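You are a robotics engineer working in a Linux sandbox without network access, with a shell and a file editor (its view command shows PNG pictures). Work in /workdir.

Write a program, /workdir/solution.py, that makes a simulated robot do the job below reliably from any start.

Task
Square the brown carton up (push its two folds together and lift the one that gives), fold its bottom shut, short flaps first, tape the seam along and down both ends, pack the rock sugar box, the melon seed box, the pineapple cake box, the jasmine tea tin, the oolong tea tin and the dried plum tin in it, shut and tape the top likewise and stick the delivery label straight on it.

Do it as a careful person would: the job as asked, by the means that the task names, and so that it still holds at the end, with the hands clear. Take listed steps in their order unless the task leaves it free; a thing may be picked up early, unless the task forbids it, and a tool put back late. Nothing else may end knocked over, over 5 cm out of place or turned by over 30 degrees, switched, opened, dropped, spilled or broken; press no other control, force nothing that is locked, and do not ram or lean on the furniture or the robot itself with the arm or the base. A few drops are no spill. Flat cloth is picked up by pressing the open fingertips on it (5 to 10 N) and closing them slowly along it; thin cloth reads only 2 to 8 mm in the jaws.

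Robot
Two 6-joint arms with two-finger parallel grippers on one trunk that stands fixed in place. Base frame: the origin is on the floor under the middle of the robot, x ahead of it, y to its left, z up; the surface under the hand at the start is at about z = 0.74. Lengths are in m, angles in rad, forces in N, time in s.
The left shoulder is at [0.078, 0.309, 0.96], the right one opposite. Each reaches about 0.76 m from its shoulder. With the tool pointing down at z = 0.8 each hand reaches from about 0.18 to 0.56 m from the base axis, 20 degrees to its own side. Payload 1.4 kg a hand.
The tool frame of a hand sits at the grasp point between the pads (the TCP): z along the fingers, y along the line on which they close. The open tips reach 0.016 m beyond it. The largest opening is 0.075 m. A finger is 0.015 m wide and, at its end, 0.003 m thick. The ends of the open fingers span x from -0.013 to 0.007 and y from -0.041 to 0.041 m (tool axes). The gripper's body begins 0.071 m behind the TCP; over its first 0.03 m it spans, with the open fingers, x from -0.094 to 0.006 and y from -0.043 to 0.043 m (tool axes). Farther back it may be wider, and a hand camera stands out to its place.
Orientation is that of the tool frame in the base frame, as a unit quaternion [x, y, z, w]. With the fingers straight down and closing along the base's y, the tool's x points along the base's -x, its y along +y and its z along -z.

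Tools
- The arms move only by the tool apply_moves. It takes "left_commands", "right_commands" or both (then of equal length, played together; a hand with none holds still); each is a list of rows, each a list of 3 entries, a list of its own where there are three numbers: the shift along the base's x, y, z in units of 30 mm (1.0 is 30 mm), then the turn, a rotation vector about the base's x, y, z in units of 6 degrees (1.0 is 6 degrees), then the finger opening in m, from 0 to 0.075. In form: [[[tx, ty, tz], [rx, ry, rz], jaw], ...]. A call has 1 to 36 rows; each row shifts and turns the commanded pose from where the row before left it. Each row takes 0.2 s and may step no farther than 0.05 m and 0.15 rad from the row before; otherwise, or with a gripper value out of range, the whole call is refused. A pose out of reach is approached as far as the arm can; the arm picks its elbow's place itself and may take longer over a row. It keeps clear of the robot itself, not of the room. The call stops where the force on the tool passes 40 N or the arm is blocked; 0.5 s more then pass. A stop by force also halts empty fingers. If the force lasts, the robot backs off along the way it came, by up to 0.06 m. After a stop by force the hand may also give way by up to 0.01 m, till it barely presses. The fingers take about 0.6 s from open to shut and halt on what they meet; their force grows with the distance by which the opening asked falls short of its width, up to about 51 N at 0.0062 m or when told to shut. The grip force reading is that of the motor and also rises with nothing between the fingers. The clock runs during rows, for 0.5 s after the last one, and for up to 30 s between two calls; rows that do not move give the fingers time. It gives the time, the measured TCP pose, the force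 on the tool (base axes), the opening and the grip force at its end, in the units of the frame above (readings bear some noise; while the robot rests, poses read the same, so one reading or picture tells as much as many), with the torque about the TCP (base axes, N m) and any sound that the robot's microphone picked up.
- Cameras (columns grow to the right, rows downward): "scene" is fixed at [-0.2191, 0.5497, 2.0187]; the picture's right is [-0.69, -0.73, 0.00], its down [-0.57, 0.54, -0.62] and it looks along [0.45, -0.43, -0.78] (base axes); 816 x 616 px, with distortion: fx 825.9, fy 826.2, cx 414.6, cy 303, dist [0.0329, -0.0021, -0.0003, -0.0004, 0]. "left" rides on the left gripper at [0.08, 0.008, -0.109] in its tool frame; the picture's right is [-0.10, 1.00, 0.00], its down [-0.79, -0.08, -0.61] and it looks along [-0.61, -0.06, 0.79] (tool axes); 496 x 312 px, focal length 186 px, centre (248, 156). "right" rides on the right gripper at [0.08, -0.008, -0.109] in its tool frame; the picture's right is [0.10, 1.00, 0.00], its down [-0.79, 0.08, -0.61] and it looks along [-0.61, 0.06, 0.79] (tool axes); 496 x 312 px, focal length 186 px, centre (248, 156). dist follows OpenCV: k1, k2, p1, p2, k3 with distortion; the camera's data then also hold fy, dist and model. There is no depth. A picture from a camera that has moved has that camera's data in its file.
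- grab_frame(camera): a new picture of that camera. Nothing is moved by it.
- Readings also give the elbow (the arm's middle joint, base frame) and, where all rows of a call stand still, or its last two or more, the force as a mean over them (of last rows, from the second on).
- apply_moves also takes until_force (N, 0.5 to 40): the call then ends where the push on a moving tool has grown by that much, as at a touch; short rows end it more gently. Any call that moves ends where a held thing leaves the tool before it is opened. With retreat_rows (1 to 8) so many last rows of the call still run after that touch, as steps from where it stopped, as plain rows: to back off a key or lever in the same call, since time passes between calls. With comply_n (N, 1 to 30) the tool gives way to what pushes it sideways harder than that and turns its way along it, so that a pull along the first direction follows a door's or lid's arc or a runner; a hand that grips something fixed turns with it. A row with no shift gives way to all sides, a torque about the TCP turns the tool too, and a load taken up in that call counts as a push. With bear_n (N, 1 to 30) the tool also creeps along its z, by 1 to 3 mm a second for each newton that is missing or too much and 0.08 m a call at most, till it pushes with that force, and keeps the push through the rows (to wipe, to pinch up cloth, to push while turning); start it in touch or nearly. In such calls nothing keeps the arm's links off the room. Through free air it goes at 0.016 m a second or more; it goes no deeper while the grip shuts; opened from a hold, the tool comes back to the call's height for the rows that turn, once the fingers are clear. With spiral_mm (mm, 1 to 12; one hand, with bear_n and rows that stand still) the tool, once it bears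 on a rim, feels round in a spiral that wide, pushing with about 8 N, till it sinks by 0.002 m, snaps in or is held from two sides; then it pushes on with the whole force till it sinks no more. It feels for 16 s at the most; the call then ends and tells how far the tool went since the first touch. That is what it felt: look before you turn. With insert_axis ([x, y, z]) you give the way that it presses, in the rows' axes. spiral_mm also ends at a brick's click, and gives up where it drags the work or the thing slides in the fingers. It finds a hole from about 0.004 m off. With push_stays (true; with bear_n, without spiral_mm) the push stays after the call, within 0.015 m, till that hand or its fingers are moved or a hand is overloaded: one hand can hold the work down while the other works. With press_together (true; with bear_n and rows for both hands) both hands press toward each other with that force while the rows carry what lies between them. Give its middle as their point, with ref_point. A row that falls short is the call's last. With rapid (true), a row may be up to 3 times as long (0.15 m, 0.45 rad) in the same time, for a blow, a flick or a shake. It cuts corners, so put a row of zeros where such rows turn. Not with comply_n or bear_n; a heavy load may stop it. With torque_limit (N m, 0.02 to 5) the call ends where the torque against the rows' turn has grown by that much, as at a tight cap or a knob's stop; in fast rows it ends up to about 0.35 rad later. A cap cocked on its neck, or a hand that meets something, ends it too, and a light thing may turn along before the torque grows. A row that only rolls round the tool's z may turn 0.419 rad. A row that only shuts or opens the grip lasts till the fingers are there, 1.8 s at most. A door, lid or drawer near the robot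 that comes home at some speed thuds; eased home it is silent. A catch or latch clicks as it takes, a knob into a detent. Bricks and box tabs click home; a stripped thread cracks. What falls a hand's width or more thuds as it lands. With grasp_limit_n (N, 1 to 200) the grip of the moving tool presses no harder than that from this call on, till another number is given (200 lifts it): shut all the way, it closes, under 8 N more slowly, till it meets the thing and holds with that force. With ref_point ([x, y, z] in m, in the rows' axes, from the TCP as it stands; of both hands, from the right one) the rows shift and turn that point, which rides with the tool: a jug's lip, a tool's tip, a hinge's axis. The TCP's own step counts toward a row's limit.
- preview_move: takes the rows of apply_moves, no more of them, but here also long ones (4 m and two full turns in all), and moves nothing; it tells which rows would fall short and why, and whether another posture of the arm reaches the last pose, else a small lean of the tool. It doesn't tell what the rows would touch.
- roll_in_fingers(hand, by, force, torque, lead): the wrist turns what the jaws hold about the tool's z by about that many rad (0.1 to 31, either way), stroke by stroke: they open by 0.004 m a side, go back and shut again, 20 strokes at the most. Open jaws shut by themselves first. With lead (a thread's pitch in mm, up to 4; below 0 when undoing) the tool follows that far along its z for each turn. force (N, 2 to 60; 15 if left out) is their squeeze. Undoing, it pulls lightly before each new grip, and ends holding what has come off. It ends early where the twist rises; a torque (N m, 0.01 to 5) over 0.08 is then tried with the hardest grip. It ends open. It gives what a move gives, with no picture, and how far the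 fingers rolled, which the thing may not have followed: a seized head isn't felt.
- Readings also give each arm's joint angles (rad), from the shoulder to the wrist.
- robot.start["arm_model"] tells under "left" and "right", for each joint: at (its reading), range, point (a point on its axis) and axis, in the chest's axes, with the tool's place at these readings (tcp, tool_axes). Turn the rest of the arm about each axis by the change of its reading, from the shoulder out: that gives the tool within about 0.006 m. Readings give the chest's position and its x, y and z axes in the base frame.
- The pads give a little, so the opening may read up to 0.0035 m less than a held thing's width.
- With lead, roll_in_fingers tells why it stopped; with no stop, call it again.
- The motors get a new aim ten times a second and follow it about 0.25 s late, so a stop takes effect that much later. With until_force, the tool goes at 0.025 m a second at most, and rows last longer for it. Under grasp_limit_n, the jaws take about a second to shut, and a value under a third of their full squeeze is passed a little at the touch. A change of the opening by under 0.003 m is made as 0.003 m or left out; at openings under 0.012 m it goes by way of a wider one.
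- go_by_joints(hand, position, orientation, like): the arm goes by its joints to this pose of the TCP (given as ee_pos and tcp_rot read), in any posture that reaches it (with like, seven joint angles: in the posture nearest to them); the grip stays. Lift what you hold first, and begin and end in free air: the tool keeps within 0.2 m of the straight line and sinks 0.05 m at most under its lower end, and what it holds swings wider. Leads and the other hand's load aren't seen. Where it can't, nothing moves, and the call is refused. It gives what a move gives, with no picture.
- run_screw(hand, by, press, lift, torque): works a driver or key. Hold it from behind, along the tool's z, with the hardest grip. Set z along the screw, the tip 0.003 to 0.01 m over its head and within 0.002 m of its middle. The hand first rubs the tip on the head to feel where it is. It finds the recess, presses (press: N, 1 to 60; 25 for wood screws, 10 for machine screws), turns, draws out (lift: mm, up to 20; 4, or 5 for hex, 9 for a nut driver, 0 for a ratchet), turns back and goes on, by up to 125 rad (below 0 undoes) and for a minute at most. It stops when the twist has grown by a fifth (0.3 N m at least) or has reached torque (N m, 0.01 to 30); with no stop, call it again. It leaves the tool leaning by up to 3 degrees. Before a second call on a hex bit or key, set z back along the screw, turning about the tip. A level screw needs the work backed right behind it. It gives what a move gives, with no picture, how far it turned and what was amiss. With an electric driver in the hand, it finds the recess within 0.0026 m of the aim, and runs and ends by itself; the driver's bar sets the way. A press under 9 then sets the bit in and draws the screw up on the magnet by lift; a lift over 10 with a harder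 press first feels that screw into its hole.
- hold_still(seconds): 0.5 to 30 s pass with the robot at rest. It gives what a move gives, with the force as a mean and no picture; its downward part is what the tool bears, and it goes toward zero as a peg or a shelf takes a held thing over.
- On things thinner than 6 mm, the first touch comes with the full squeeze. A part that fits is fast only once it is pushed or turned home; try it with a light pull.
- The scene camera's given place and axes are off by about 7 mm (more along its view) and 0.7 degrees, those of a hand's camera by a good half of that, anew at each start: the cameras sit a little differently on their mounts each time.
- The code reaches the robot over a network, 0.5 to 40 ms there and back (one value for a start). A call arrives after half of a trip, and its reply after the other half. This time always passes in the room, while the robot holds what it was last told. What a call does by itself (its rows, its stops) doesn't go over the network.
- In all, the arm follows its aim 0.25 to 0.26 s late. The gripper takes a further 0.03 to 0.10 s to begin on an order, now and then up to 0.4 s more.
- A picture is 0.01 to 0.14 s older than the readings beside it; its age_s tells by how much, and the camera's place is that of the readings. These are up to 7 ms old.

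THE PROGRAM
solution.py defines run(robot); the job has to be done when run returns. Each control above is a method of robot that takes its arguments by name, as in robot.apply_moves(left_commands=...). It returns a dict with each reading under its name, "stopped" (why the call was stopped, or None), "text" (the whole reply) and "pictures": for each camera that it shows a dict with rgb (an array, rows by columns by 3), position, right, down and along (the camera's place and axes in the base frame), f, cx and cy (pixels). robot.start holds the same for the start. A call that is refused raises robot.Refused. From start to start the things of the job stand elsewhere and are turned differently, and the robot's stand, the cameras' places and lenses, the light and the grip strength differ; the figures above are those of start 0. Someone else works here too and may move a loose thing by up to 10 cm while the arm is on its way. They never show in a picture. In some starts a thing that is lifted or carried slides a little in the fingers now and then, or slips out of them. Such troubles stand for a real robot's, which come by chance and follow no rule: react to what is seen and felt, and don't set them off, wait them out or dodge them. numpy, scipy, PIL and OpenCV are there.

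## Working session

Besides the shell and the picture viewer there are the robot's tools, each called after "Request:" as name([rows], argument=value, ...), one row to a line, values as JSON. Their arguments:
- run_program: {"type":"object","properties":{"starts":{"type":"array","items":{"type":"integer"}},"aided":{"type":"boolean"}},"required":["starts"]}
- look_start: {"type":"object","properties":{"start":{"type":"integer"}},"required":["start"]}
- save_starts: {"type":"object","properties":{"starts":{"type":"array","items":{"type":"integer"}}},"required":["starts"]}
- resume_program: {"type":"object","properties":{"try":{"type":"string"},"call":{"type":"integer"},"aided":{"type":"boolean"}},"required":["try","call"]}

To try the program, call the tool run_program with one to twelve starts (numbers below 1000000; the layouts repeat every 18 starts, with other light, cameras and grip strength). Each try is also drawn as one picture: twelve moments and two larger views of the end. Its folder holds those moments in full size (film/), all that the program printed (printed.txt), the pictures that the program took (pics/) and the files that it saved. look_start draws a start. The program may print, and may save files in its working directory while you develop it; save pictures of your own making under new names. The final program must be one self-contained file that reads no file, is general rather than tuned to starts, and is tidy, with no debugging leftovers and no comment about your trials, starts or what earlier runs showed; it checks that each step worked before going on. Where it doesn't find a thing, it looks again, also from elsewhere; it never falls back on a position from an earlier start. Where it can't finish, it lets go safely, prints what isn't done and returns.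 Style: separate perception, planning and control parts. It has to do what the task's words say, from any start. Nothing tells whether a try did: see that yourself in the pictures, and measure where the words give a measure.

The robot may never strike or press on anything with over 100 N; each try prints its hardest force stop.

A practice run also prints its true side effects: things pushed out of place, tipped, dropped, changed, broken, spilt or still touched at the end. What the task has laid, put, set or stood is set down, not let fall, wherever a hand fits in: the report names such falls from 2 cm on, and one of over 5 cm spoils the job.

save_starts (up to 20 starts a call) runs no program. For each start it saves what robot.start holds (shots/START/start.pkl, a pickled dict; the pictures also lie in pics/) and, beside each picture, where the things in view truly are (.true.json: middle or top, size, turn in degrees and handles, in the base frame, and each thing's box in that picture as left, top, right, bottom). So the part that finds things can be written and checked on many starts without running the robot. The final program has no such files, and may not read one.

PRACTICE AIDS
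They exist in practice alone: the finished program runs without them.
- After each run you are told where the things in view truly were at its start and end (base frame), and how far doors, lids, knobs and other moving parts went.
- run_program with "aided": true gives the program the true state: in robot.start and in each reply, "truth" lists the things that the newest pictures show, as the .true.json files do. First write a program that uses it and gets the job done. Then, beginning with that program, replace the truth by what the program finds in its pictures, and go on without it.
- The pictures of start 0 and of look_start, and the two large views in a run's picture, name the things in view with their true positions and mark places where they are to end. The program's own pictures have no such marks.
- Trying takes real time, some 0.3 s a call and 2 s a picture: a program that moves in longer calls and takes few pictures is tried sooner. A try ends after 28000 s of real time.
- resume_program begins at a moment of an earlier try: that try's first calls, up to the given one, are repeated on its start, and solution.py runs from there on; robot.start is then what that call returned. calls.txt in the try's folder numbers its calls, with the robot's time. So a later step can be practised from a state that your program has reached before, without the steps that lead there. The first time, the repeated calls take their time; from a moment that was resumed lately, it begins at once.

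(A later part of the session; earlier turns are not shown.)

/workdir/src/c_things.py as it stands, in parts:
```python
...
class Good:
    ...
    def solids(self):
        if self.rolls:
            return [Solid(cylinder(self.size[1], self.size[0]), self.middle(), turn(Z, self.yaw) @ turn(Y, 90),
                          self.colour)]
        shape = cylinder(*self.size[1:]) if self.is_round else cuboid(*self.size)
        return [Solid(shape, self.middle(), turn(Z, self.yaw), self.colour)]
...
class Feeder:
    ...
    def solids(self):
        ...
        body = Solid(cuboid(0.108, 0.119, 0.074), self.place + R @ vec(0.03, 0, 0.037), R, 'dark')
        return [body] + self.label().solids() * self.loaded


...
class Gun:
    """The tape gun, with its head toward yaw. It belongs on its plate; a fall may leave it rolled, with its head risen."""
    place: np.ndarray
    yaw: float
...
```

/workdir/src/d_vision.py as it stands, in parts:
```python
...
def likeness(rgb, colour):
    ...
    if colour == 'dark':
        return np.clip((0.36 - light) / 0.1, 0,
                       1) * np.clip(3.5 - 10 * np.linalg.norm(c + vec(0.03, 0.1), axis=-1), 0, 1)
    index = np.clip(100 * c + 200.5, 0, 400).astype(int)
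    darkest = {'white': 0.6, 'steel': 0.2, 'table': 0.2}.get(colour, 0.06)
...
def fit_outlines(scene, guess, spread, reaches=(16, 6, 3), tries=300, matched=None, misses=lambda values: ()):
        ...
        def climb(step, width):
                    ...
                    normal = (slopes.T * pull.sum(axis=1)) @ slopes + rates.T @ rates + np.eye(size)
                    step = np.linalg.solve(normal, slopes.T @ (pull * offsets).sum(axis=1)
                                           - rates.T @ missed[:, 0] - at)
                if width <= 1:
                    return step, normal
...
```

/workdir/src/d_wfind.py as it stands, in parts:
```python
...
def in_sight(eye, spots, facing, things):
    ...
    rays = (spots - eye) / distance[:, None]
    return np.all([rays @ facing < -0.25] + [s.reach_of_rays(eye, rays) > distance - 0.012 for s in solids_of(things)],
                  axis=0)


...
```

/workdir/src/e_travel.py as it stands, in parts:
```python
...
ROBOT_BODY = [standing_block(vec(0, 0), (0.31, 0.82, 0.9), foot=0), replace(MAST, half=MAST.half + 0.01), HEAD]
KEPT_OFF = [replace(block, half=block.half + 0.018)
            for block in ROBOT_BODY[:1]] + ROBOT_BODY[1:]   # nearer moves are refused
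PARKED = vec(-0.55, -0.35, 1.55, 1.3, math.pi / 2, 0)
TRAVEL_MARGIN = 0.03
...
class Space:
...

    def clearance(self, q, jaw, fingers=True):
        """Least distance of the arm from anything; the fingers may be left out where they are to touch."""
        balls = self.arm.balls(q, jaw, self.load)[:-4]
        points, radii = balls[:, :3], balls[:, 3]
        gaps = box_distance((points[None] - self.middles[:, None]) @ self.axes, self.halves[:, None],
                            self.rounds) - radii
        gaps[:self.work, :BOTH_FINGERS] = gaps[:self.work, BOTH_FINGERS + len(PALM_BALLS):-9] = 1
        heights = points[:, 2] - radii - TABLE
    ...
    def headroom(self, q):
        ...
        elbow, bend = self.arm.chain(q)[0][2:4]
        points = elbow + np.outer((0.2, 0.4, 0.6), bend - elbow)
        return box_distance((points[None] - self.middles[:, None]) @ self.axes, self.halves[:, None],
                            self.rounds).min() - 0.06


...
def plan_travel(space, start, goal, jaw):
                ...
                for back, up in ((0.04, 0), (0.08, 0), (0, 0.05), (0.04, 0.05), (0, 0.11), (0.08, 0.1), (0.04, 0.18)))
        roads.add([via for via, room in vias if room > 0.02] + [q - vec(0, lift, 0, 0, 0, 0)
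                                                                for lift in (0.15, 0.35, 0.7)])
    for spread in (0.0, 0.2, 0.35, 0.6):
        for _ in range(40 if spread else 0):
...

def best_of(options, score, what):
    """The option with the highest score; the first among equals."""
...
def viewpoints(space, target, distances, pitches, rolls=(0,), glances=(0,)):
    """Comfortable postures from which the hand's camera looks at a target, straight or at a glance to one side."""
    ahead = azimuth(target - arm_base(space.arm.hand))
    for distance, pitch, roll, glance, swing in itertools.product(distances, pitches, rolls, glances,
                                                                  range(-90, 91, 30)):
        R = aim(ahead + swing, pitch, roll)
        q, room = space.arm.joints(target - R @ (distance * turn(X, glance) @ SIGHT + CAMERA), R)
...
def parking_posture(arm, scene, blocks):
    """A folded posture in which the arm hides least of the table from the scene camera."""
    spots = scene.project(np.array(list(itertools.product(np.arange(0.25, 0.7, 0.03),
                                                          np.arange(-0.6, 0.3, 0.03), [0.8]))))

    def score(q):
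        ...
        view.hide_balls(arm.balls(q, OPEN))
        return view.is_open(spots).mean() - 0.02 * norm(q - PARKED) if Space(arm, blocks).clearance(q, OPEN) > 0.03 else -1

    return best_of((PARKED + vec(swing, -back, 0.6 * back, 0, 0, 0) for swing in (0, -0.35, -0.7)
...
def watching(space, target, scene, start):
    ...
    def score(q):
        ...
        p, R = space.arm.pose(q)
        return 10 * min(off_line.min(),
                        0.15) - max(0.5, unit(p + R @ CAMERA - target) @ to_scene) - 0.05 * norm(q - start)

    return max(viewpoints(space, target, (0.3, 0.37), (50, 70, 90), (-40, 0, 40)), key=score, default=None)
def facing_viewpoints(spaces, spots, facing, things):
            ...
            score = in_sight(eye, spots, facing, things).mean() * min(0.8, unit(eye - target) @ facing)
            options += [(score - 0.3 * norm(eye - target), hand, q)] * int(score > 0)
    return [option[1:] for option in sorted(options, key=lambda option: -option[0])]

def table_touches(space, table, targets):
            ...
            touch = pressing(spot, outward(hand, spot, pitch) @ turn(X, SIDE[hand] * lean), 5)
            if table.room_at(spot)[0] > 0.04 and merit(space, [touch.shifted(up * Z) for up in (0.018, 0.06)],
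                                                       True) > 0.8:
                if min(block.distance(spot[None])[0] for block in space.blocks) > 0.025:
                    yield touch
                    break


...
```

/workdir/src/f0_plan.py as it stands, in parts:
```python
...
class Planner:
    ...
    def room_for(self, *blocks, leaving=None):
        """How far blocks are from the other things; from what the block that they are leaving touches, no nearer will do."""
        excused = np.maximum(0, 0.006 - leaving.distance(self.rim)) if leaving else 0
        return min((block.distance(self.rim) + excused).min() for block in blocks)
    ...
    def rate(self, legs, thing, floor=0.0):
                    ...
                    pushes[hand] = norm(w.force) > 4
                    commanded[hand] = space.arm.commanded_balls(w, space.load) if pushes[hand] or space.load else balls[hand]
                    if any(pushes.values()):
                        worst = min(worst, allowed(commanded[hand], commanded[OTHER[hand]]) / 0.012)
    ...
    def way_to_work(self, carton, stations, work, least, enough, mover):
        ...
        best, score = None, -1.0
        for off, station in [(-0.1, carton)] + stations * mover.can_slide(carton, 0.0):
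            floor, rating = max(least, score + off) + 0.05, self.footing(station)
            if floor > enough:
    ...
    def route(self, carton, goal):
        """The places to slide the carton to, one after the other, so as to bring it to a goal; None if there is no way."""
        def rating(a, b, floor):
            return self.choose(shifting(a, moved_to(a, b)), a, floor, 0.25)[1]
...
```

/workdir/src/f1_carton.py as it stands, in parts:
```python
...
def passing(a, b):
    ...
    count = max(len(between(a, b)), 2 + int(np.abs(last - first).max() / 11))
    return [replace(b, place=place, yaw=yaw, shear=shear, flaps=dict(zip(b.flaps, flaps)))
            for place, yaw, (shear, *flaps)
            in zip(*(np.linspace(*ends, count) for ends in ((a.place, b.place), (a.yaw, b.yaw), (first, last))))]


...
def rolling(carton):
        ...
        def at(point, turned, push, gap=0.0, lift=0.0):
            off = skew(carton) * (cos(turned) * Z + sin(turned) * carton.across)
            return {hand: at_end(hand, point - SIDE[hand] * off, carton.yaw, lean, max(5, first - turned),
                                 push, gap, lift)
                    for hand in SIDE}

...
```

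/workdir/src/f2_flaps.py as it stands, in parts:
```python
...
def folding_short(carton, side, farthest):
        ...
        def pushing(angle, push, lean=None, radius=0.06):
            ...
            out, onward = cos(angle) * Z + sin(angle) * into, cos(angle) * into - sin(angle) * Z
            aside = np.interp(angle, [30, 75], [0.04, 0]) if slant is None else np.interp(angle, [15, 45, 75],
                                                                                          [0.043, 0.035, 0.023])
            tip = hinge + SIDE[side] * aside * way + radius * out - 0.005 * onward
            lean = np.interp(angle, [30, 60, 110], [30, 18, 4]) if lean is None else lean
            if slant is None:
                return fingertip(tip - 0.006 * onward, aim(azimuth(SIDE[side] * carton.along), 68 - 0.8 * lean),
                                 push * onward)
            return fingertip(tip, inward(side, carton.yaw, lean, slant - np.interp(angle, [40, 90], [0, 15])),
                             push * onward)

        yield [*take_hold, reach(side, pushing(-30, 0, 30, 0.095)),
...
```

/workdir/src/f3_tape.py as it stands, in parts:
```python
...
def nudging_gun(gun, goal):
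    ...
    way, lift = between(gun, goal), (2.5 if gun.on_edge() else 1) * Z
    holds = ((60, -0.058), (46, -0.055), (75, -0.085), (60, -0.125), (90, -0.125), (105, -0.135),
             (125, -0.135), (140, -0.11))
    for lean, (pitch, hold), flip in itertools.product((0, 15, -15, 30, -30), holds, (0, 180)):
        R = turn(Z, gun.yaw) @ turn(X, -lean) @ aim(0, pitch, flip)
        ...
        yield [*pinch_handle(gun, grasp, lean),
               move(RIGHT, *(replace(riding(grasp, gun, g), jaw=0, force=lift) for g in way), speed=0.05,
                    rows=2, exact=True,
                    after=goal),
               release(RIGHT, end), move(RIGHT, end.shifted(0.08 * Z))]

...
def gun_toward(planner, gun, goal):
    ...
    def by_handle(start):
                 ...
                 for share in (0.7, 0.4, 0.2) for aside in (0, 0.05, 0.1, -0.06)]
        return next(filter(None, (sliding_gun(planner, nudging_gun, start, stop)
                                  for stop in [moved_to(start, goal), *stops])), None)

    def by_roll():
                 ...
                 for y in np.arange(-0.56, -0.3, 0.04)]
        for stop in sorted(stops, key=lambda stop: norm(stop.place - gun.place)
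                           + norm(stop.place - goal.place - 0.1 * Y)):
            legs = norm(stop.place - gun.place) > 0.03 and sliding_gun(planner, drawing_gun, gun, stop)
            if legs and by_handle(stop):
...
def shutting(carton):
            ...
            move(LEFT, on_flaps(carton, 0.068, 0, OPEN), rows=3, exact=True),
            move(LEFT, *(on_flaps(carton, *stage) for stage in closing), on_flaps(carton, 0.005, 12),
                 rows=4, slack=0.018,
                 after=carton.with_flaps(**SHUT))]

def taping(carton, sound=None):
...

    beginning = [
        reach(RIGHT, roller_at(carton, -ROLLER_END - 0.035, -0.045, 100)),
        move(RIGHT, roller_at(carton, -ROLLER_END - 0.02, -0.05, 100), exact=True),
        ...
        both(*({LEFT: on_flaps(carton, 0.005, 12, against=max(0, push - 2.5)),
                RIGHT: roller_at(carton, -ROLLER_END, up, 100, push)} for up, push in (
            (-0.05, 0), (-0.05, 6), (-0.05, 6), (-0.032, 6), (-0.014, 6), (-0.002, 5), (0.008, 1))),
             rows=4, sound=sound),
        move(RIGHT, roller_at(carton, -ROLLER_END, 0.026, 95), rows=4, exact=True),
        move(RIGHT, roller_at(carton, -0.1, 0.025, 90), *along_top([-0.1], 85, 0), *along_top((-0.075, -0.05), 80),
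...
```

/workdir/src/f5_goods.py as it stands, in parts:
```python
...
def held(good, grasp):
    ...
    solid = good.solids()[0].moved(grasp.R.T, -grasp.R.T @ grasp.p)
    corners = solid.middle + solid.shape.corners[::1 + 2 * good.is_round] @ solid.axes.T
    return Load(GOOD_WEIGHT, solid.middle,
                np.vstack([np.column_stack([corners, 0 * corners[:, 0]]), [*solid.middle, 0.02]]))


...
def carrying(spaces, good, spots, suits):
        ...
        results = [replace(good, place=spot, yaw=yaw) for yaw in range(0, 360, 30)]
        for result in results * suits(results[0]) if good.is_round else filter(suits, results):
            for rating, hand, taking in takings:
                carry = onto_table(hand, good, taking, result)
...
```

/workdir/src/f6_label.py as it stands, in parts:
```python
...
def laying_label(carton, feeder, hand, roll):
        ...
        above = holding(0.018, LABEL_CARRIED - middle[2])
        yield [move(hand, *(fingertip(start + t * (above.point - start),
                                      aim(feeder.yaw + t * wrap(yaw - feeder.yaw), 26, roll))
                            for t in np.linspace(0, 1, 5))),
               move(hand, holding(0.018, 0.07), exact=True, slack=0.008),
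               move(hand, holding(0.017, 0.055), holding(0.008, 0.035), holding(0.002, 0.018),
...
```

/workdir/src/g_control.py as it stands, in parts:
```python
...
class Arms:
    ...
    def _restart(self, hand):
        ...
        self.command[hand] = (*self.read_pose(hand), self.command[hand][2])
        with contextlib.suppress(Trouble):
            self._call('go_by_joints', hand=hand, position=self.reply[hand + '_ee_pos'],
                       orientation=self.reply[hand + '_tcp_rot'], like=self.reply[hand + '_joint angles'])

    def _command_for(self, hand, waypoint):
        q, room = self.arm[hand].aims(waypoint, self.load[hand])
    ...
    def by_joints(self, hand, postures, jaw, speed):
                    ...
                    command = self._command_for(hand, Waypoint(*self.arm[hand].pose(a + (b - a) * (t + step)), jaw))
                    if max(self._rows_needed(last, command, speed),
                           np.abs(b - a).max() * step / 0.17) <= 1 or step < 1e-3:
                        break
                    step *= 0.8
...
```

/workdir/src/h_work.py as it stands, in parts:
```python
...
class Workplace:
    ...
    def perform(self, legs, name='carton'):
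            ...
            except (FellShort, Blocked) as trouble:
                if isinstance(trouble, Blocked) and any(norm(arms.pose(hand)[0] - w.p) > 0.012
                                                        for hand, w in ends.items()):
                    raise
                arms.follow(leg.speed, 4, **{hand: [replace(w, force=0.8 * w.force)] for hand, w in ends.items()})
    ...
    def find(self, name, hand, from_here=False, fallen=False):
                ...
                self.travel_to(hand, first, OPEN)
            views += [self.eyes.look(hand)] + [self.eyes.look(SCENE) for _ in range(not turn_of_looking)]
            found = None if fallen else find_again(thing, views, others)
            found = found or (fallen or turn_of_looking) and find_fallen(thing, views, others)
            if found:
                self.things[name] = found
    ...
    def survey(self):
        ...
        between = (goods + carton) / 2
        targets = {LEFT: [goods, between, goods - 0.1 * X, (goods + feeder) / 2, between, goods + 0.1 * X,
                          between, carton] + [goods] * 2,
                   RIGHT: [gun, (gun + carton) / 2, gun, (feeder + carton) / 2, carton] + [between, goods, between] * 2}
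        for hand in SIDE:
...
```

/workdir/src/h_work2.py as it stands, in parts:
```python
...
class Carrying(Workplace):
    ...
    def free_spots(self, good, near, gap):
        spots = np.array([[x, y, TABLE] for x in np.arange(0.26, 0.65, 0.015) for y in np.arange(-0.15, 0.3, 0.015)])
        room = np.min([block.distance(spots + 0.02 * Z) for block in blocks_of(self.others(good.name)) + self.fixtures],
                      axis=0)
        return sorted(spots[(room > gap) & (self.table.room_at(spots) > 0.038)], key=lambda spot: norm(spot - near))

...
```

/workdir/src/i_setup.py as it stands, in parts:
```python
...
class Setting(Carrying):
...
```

```bash
cd /workdir/dev; python3 - <<'E'
from ed import *
sub('c_things.py','''            return [Solid(cylinder(self.size[1], self.size[0]), self.middle(), turn(Z, self.yaw) @ turn(Y, 90),
                          self.colour)]
''','''            axes = turn(Z, self.yaw) @ turn(Y, 90)
            return [Solid(cylinder(self.size[1], self.size[0]), self.middle(), axes, self.colour)]
''')
sub('c_things.py','''    """The tape gun, with its head toward yaw. It belongs on its plate; a fall may leave it rolled, with its head risen."""
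''','''    """The tape gun, with its head toward yaw. It belongs on its plate; a fall may leave it rolled and risen."""
''')
sub('d_vision.py','''        return np.clip((0.36 - light) / 0.1, 0,
                       1) * np.clip(3.5 - 10 * np.linalg.norm(c + vec(0.03, 0.1), axis=-1), 0, 1)
''','''        tint = np.linalg.norm(c + vec(0.03, 0.1), axis=-1)
        return np.clip((0.36 - light) / 0.1, 0, 1) * np.clip(3.5 - 10 * tint, 0, 1)
''')
sub('d_vision.py','''                    step = np.linalg.solve(normal, slopes.T @ (pull * offsets).sum(axis=1)
                                           - rates.T @ missed[:, 0] - at)
''','''                    drive = slopes.T @ (pull * offsets).sum(axis=1) - rates.T @ missed[:, 0] - at
                    step = np.linalg.solve(normal, drive)
''')
sub('d_wfind.py','''    return np.all([rays @ facing < -0.25] + [s.reach_of_rays(eye, rays) > distance - 0.012 for s in solids_of(things)],
                  axis=0)
''','''    unhidden = [solid.reach_of_rays(eye, rays) > distance - 0.012 for solid in solids_of(things)]
    return np.all([rays @ facing < -0.25, *unhidden], axis=0)
''')
sub('e_travel.py','''KEPT_OFF = [replace(block, half=block.half + 0.018)
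            for block in ROBOT_BODY[:1]] + ROBOT_BODY[1:]   # nearer moves are refused
''','''KEPT_OFF = [replace(ROBOT_BODY[0], half=ROBOT_BODY[0].half + 0.018), *ROBOT_BODY[1:]]   # nearer moves are refused
''')
sub('e_travel.py','''    def clearance(self, q, jaw, fingers=True):
''','''    def distances(self, points):
        """From each block to each point."""
        return box_distance((points[None] - self.middles[:, None]) @ self.axes, self.halves[:, None], self.rounds)

    def clearance(self, q, jaw, fingers=True):
''')
sub('e_travel.py','''        gaps = box_distance((points[None] - self.middles[:, None]) @ self.axes, self.halves[:, None],
                            self.rounds) - radii
''','''        gaps = self.distances(points) - radii
''')
sub('e_travel.py','''        points = elbow + np.outer((0.2, 0.4, 0.6), bend - elbow)
        return box_distance((points[None] - self.middles[:, None]) @ self.axes, self.halves[:, None],
                            self.rounds).min() - 0.06
''','''        return self.distances(elbow + np.outer((0.2, 0.4, 0.6), bend - elbow)).min() - 0.06
''')
sub('e_travel.py','''        roads.add([via for via, room in vias if room > 0.02] + [q - vec(0, lift, 0, 0, 0, 0)
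                                                                for lift in (0.15, 0.35, 0.7)])
''','''        roads.add([via for via, room in vias if room > 0.02])
        roads.add([q - vec(0, lift, 0, 0, 0, 0) for lift in (0.15, 0.35, 0.7)])
''')
sub('e_travel.py','''    ahead = azimuth(target - arm_base(space.arm.hand))
    for distance, pitch, roll, glance, swing in itertools.product(distances, pitches, rolls, glances,
                                                                  range(-90, 91, 30)):
''','''    ahead, swings = azimuth(target - arm_base(space.arm.hand)), range(-90, 91, 30)
    for distance, pitch, roll, glance, swing in itertools.product(distances, pitches, rolls, glances, swings):
''')
sub('e_travel.py','''    spots = scene.project(np.array(list(itertools.product(np.arange(0.25, 0.7, 0.03),
                                                          np.arange(-0.6, 0.3, 0.03), [0.8]))))
''','''    spots = scene.project([[x, y, 0.8] for x in np.arange(0.25, 0.7, 0.03) for y in np.arange(-0.6, 0.3, 0.03)])
''')
sub('e_travel.py','''        return view.is_open(spots).mean() - 0.02 * norm(q - PARKED) if Space(arm, blocks).clearance(q, OPEN) > 0.03 else -1
''','''        is_clear = Space(arm, blocks).clearance(q, OPEN) > 0.03
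        return view.is_open(spots).mean() - 0.02 * norm(q - PARKED) if is_clear else -1
''')
sub('e_travel.py','''        return 10 * min(off_line.min(),
                        0.15) - max(0.5, unit(p + R @ CAMERA - target) @ to_scene) - 0.05 * norm(q - start)
''','''        same_side = max(0.5, unit(p + R @ CAMERA - target) @ to_scene)
        return 10 * min(off_line.min(), 0.15) - same_side - 0.05 * norm(q - start)
''')
sub('e_travel.py','''            if table.room_at(spot)[0] > 0.04 and merit(space, [touch.shifted(up * Z) for up in (0.018, 0.06)],
                                                       True) > 0.8:
                if min(block.distance(spot[None])[0] for block in space.blocks) > 0.025:
                    yield touch
                    break
''','''            is_bare = table.room_at(spot)[0] > 0.04 and space.distances(spot[None]).min() > 0.025
            if is_bare and merit(space, [touch.shifted(up * Z) for up in (0.018, 0.06)], True) > 0.8:
                yield touch
                break
''')
sub('f0_plan.py','''        """How far blocks are from the other things; from what the block that they are leaving touches, no nearer will do."""
''','''        """How far blocks are from the other things. A block that they are leaving excuses what it touches already."""
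''')
sub('f0_plan.py','''                    commanded[hand] = space.arm.commanded_balls(w, space.load) if pushes[hand] or space.load else balls[hand]
''','''                    is_led = pushes[hand] or space.load
                    commanded[hand] = space.arm.commanded_balls(w, space.load) if is_led else balls[hand]
''')
sub('f0_plan.py','''        """The places to slide the carton to, one after the other, so as to bring it to a goal; None if there is no way."""
''','''        """The places to slide the carton to, one after the other, to bring it to a goal; None if there is no way."""
''')
sub('f1_carton.py','''    return [replace(b, place=place, yaw=yaw, shear=shear, flaps=dict(zip(b.flaps, flaps)))
            for place, yaw, (shear, *flaps)
            in zip(*(np.linspace(*ends, count) for ends in ((a.place, b.place), (a.yaw, b.yaw), (first, last))))]
''','''    stages = zip(*(np.linspace(*ends, count) for ends in ((a.place, b.place), (a.yaw, b.yaw), (first, last))))
    return [replace(b, place=place, yaw=yaw, shear=shear, flaps=dict(zip(b.flaps, flaps)))
            for place, yaw, (shear, *flaps) in stages]
''')
sub('f1_carton.py','''            return {hand: at_end(hand, point - SIDE[hand] * off, carton.yaw, lean, max(5, first - turned),
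                                 push, gap, lift)
''','''            slant = max(5, first - turned)
            return {hand: at_end(hand, point - SIDE[hand] * off, carton.yaw, lean, slant, push, gap, lift)
''')
sub('f2_flaps.py','''            aside = np.interp(angle, [30, 75], [0.04, 0]) if slant is None else np.interp(angle, [15, 45, 75],
                                                                                          [0.043, 0.035, 0.023])
''','''            aside = (np.interp(angle, [30, 75], [0.04, 0]) if slant is None
                     else np.interp(angle, [15, 45, 75], [0.043, 0.035, 0.023]))
''')
sub('f2_flaps.py','''                return fingertip(tip - 0.006 * onward, aim(azimuth(SIDE[side] * carton.along), 68 - 0.8 * lean),
                                 push * onward)
            return fingertip(tip, inward(side, carton.yaw, lean, slant - np.interp(angle, [40, 90], [0, 15])),
                             push * onward)
''','''                tip, R = tip - 0.006 * onward, aim(azimuth(SIDE[side] * carton.along), 68 - 0.8 * lean)
            else:
                R = inward(side, carton.yaw, lean, slant - np.interp(angle, [40, 90], [0, 15]))
            return fingertip(tip, R, push * onward)
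''')
sub('f3_tape.py','''    holds = ((60, -0.058), (46, -0.055), (75, -0.085), (60, -0.125), (90, -0.125), (105, -0.135),
             (125, -0.135), (140, -0.11))
''','''    holds = ((60, -0.058), (46, -0.055), (75, -0.085), (60, -0.125),
             (90, -0.125), (105, -0.135), (125, -0.135), (140, -0.11))
''')
sub('f3_tape.py','''for g in way), speed=0.05,
                    rows=2, exact=True,
                    after=goal),
''','''for g in way),
                    speed=0.05, rows=2, exact=True, after=goal),
''')
sub('f3_tape.py','''        return next(filter(None, (sliding_gun(planner, nudging_gun, start, stop)
                                  for stop in [moved_to(start, goal), *stops])), None)
''','''        return first_of(sliding_gun(planner, nudging_gun, start, stop) for stop in [moved_to(start, goal), *stops])
''')
sub('f3_tape.py','''        for stop in sorted(stops, key=lambda stop: norm(stop.place - gun.place)
                           + norm(stop.place - goal.place - 0.1 * Y)):
''','''        for stop in sorted(stops, key=lambda g: norm(g.place - gun.place) + norm(g.place - goal.place - 0.1 * Y)):
''')
sub('f3_tape.py','''on_flaps(carton, 0.005, 12),
                 rows=4, slack=0.018,
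                 after=''','''on_flaps(carton, 0.005, 12),
                 rows=4, slack=0.018, after=''')
sub('f3_tape.py','''    beginning = [
''','''    up_right_end = [(-0.05, 0), (-0.05, 6), (-0.05, 6), (-0.032, 6), (-0.014, 6), (-0.002, 5), (0.008, 1)]
    beginning = [
''')
sub('f3_tape.py','''for up, push in (
            (-0.05, 0), (-0.05, 6), (-0.05, 6), (-0.032, 6), (-0.014, 6), (-0.002, 5), (0.008, 1))),
             rows=4, sound=sound),
''','''for up, push in up_right_end), rows=4, sound=sound),
''')
sub('e_travel.py','''def best_of(options''','''def first_of(results):
    """The first result that is a find; None if there is none."""
    return next(filter(None, results), None)


def best_of(options''')
sub('f5_goods.py','''    return Load(GOOD_WEIGHT, solid.middle,
                np.vstack([np.column_stack([corners, 0 * corners[:, 0]]), [*solid.middle, 0.02]]))
''','''    return Load(GOOD_WEIGHT, solid.middle, np.array([[*corner, 0] for corner in corners] + [[*solid.middle, 0.02]]))
''')
sub('f6_label.py','''        yield [move(hand, *(fingertip(start + t * (above.point - start),
                                      aim(feeder.yaw + t * wrap(yaw - feeder.yaw), 26, roll))
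                            for t in np.linspace(0, 1, 5))),
''','''        across = [fingertip(start + t * (above.point - start), aim(feeder.yaw + t * wrap(yaw - feeder.yaw), 26, roll))
                  for t in np.linspace(0, 1, 5)]
        yield [move(hand, *across),
''')
sub('g_control.py','''                    if max(self._rows_needed(last, command, speed),
                           np.abs(b - a).max() * step / 0.17) <= 1 or step < 1e-3:
''','''                    rows = max(self._rows_needed(last, command, speed), np.abs(b - a).max() * step / 0.17)
                    if rows <= 1 or step < 1e-3:
''')
sub('h_work.py','''                if isinstance(trouble, Blocked) and any(norm(arms.pose(hand)[0] - w.p) > 0.012
                                                        for hand, w in ends.items()):
''','''                short_by = max(norm(arms.pose(hand)[0] - w.p) for hand, w in ends.items())
                if isinstance(trouble, Blocked) and short_by > 0.012:
''')
sub('h_work.py','''                with contextlib.suppress(Trouble):
                    return arms.go(hand, *max(ways, key=lambda way: sum(min(0.3, merit(space, [w], True))
                                                                        for w in way)),
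                                   speed=0.06)
''','''                freest = max(ways, key=lambda way: sum(min(0.3, merit(space, [w], True)) for w in way))
                with contextlib.suppress(Trouble):
                    arms.go(hand, *freest, speed=0.06)
                    return
''')
sub('h_work.py','''        targets = {LEFT: [goods, between, goods - 0.1 * X, (goods + feeder) / 2, between, goods + 0.1 * X,
                          between, carton] + [goods] * 2,
''','''        targets = {LEFT: [goods, between, goods - 0.1 * X, (goods + feeder) / 2, between, goods + 0.1 * X,
                          between, carton, goods, goods],
''')
sub('h_work2.py','''        room = np.min([block.distance(spots + 0.02 * Z) for block in blocks_of(self.others(good.name)) + self.fixtures],
                      axis=0)
''','''        blocks = blocks_of(self.others(good.name)) + self.fixtures
        room = np.min([block.distance(spots + 0.02 * Z) for block in blocks], axis=0)
''')
sub('h_work2.py','''        width = (min(good.size[:2]) - 0.006,
                 min(OPEN - 0.001, width_across(good, grasp) + (0.004 if carry.packs else 0.008)))
''','''        leeway = 0.004 if carry.packs else 0.008        # only a good that sits square in the fingers fits its slot
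        width = (min(good.size[:2]) - 0.006, min(OPEN - 0.001, width_across(good, grasp) + leeway))
''')
sub('i_setup.py','''        """Find the gun after a fall, and put it back on its plate. Its handle has to pivot in the grip if it is flipped."""
''','''        """Find the gun after a fall and put it back on its plate. To flip it, its handle has to pivot in the grip."""
''')
cut('j_pack.py','            carry = max(map(planner.direct','            if carry:','''            carry, _ = max(map(planner.direct, fitting), key=lambda pair: pair[1], default=(None, 0))
            carry = carry or first_of(planner.by_way_of(good, self.free_spots(good, vec(0.38, 0, TABLE), 0.06))
                                      for good in fitting)
''')
# plain conditionals for the products with truth values
sub('c_things.py','        return [body] + self.label().solids() * self.loaded\n','        return [body, *self.label().solids()] if self.loaded else [body]\n')
sub('e_travel.py','''            options += [(score - 0.3 * norm(eye - target), hand, q)] * int(score > 0)
''','''            if score > 0:
                options.append((score - 0.3 * norm(eye - target), hand, q))
''')
sub('f0_plan.py','''        for off, station in [(-0.1, carton)] + stations * mover.can_slide(carton, 0.0):
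''','''        for off, station in [(-0.1, carton)] + (stations if mover.can_slide(carton, 0.0) else []):
''')
sub('f5_goods.py','''        for result in results * suits(results[0]) if good.is_round else filter(suits, results):
''','''        if good.is_round and not suits(results[0]):
            continue
        for result in results if good.is_round else filter(suits, results):
''')
sub('f5_goods.py','solid.shape.corners[::1 + 2 * good.is_round]','solid.shape.corners[::3 if good.is_round else 1]')
sub('h_work.py','''            views += [self.eyes.look(hand)] + [self.eyes.look(SCENE) for _ in range(not turn_of_looking)]
            found = None if fallen else find_again(thing, views, others)
            found = found or (fallen or turn_of_looking) and find_fallen(thing, views, others)
''','''            views += [self.eyes.look(camera) for camera in ([hand] if turn_of_looking else [hand, SCENE])]
            found = None if fallen else find_again(thing, views, others)
            if not found and (fallen or turn_of_looking):
                found = find_fallen(thing, views, others)
''')
E
cat >> h.py <<'E'

def _force(self, hand):
    felt = vec(*self.reply.get(hand + '_mean force', self.reply[hand + '_ft_force']))
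    return -felt - (self.load[hand].weight * Z if self.load[hand] else 0)
def _tip(self, hand):
    p, R = self.pose(hand); return p + R @ TIP
Arms.force, Arms.tip = _force, _tip
E
cd ..; python3 dev/build.py; awk 'length>120 {print FILENAME": "FNR": "$0}' src/*.py; cat dev/dry.py | cut -c1-220
```

```text
src/f3_tape.py: 243:                 RIGHT: roller_at(carton, -ROLLER_END, up, 100, push)} for up, push in up_right_end), rows=4, sound=sound),
"""run steps offline with perfect arms and eyes"""
from drv import *
def dry(w,log=None):
    a=w.arms; w.ratings=[]
    def put(h,q,jaw):
        p,M=ideal_pose(h,q); a.reply.update({h+'_ee_pos':p,h+'_tcp_rot':Rotation.from_matrix(M).as_quat(),h+'_joint angles':np.insert(q,2,0),h+'_width':jaw}); a.command[h]=(p,M,jaw)
    def follow(speed=0,rows=0,**chains):
        for h,c in chains.items():
            for x in c: a._command_for(h,x)
            put(h,a.arm[h].joints(c[-1].p,c[-1].R)[0],c[-1].jaw)
    a.follow=follow; a.by_joints=lambda h,qs,jaw,sp:put(h,qs[-1],jaw); a.settle=a.wait=lambda *x:None; a.heard=lambda s:True
    perform=w.perform
    w.perform=lambda legs,*n:perform([replace(l,width=None) for l in legs],*n); w.attempt=lambda f,*x,**k:f(*x)
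    def take(c):
        w.ratings.append(c.hand[0]+' '+c.good.name.split()[0]+'>'*c.packs); a.load[c.hand]=held(c.good,c.taking[1]); a.go(c.hand,replace(c.taking[0],jaw=0)); return (0,1)
    w.take=take
    def inspect(*g,**k): w.park(); return w.things['carton']
    w.inspect=inspect; w.find=lambda n,*x,**k:w.things[n]; w.refresh=lambda:None
    w.lies_flat=lambda:False; w.is_taped=lambda:True; w.is_there=lambda g:g.name!='label'; w.see_label=lambda:label_on(w.carton,-1); w.eyes.look=lambda c:None; full.colour_share=lambda *a:0
    m=w.manoeuvre
    def man(options,what,name='carton',floor=0.0):
        options=list(options); c=w.things[name]; r=w.planner(name).choose(options,c)[1]; w.ratings.append(f'{what}@{c.place[0]:.2f},{c.place[1]:.2f},{c.yaw:.0f}={r:.1f}'.replace('the ','').replace('0.','.')); m(options,w
    def grip(h,jaw,limit=None): put(h,a.joints(h),jaw); return jaw
    a.grip=grip; a.limit_grip=lambda *x:None
    w.manoeuvre=man
    return w
ALL='square_up stand_up fold_short_flaps tape turn_over pack fold_short_flaps tape put_gun_home stick_label'.split()
def load(path):
    if not path.isdigit(): return oload(path.replace('@','087_start'))
    import off; w=off.world(int(path)); w.shapes=[]; w.gun_home=w.things['gun']; return w
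def play(path,steps,quiet=False):
    w=dry(load(path)); t0=time.process_time()
    try:
        for s in steps or ALL: n,*x=s.split(); t1=time.process_time(); getattr(w,n)(*x); w.ratings+=[f'{n} {time.process_time()-t1:.0f}s =0']*(time.process_time()-t1>25)
    except Trouble as e: pickle.dump((w.things,w.packed,w.arms.load),open('/tmp/dry_'+path.split('/')[0].split('start')[-1]+'.pkl','wb')); w.ratings.append(f'TROUBLE {e} in {s} '+' < '.join(f.name for f in traceback.extr
    low=lambda r:'TROUBLE' in r or '=' in r and float(r.split('=')[1])<0.25
    print(path,'; '.join(r for r in w.ratings if not quiet or low(r)),f'| n {len(w.ratings)} cpu {time.process_time()-t0:.0f}',flush=True); return w
def one(s): play(str(s),[],True)
if __name__=='__main__':
    if sys.argv[1]=='all':
        import multiprocessing; multiprocessing.Pool(2).map(one,[int(x) for x in sys.argv[2:]] or range(18),1)
    else: play(sys.argv[1],sys.argv[2:])
```

```bash
cd /workdir/dev; python3 - <<'E'
from ed import *
sub('f3_tape.py','''for up, push in up_right_end), rows=4, sound=sound),
''','''for up, push in up_right_end),
             rows=4, sound=sound),
''')
E
cat > eq.py <<'E'
from dryall import *
import hashlib
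def go2(s):
    w=dry(load(ck(s))); a=w.arms; f=a.follow; bj=a.by_joints; H=hashlib.md5()
    def follow(speed=0,rows=0,**ch):
        for h,c in ch.items():
            for x in c: H.update(np.round(np.r_[x.p,x.R.ravel(),x.force,x.jaw],5).tobytes())
        f(speed,rows,**ch)
    def by(h,qs,jaw,sp): H.update(np.round(qs,5).tobytes()); bj(h,qs,jaw,sp)
    a.follow,a.by_joints=follow,by
    try:
        for st in ALL: getattr(w,st)()
    except Trouble as e: print(s,'T',e)
    print(s,H.hexdigest(),len(w.ratings),flush=True)
import multiprocessing; multiprocessing.Pool(2).map(go2,[64,63,60,58],1)
E
nproc; export OMP_NUM_THREADS=1; cat /tmp/src_before_tidy/*.py > full.py; time timeout 280 python3 eq.py; python3 build.py; time timeout 280 python3 eq.py
```

```text
2
63 31defb6c142c3fa2b383c502686403a0 37
60 4923fe658188bafff921b1e5aeaf501e 38
58 98ffc478083fd2684bea563465b43d47 38
64 b096f4a34c763526afa4aec1f5b5122d 37
63 31defb6c142c3fa2b383c502686403a0 37
60 4923fe658188bafff921b1e5aeaf501e 38
58 98ffc478083fd2684bea563465b43d47 38
64 b096f4a34c763526afa4aec1f5b5122d 37
real	3m54.807s
user	5m55.496s
sys	0m0.135s

real	3m46.976s
user	5m42.300s
sys	0m0.117s
```

```bash
cd /workdir
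cat dev/go.sh; cat dev/lg.sh; dev/go.sh "0,tries=5,quiet=True"
```

```text
#!/bin/bash
# go.sh "python args of drive"  -> writes solution.py
cd /workdir; python3 dev/build.py
cat > solution.py <<F
import sys; sys.path.insert(0,'/workdir/dev')
from drv import *
$2
def run(robot): drive(robot,$1)
F
python3 -c "import solution"
#!/bin/bash
# lg.sh RUN starts... : troubles in the logs
r=$1; shift
for s in "$@"; do echo "== $s"; grep -E "^[0-9]+ |Trying|at leg|TROUBLE|quite|short:|recover at" /workdir/runs/${r}_start$s/log.txt | sed -E 's/ B( -?[0-9]+){4} T( -?[0-9]+){4}//; s/^([0-9]+) [a-z_]+ call ([0-9]+).*/[\1:\2]/; s/Trying again: //; s/   recover at call ([0-9]+).*/(rec \1)/; s/  +/ /g' | cut -c1-230 | awk '!(/^\[/||/^\(/){ if(seen[substr($0,1,60)]++>0) next } {printf "%s ", $0} END{print ""}' | cut -c1-1500; done
```

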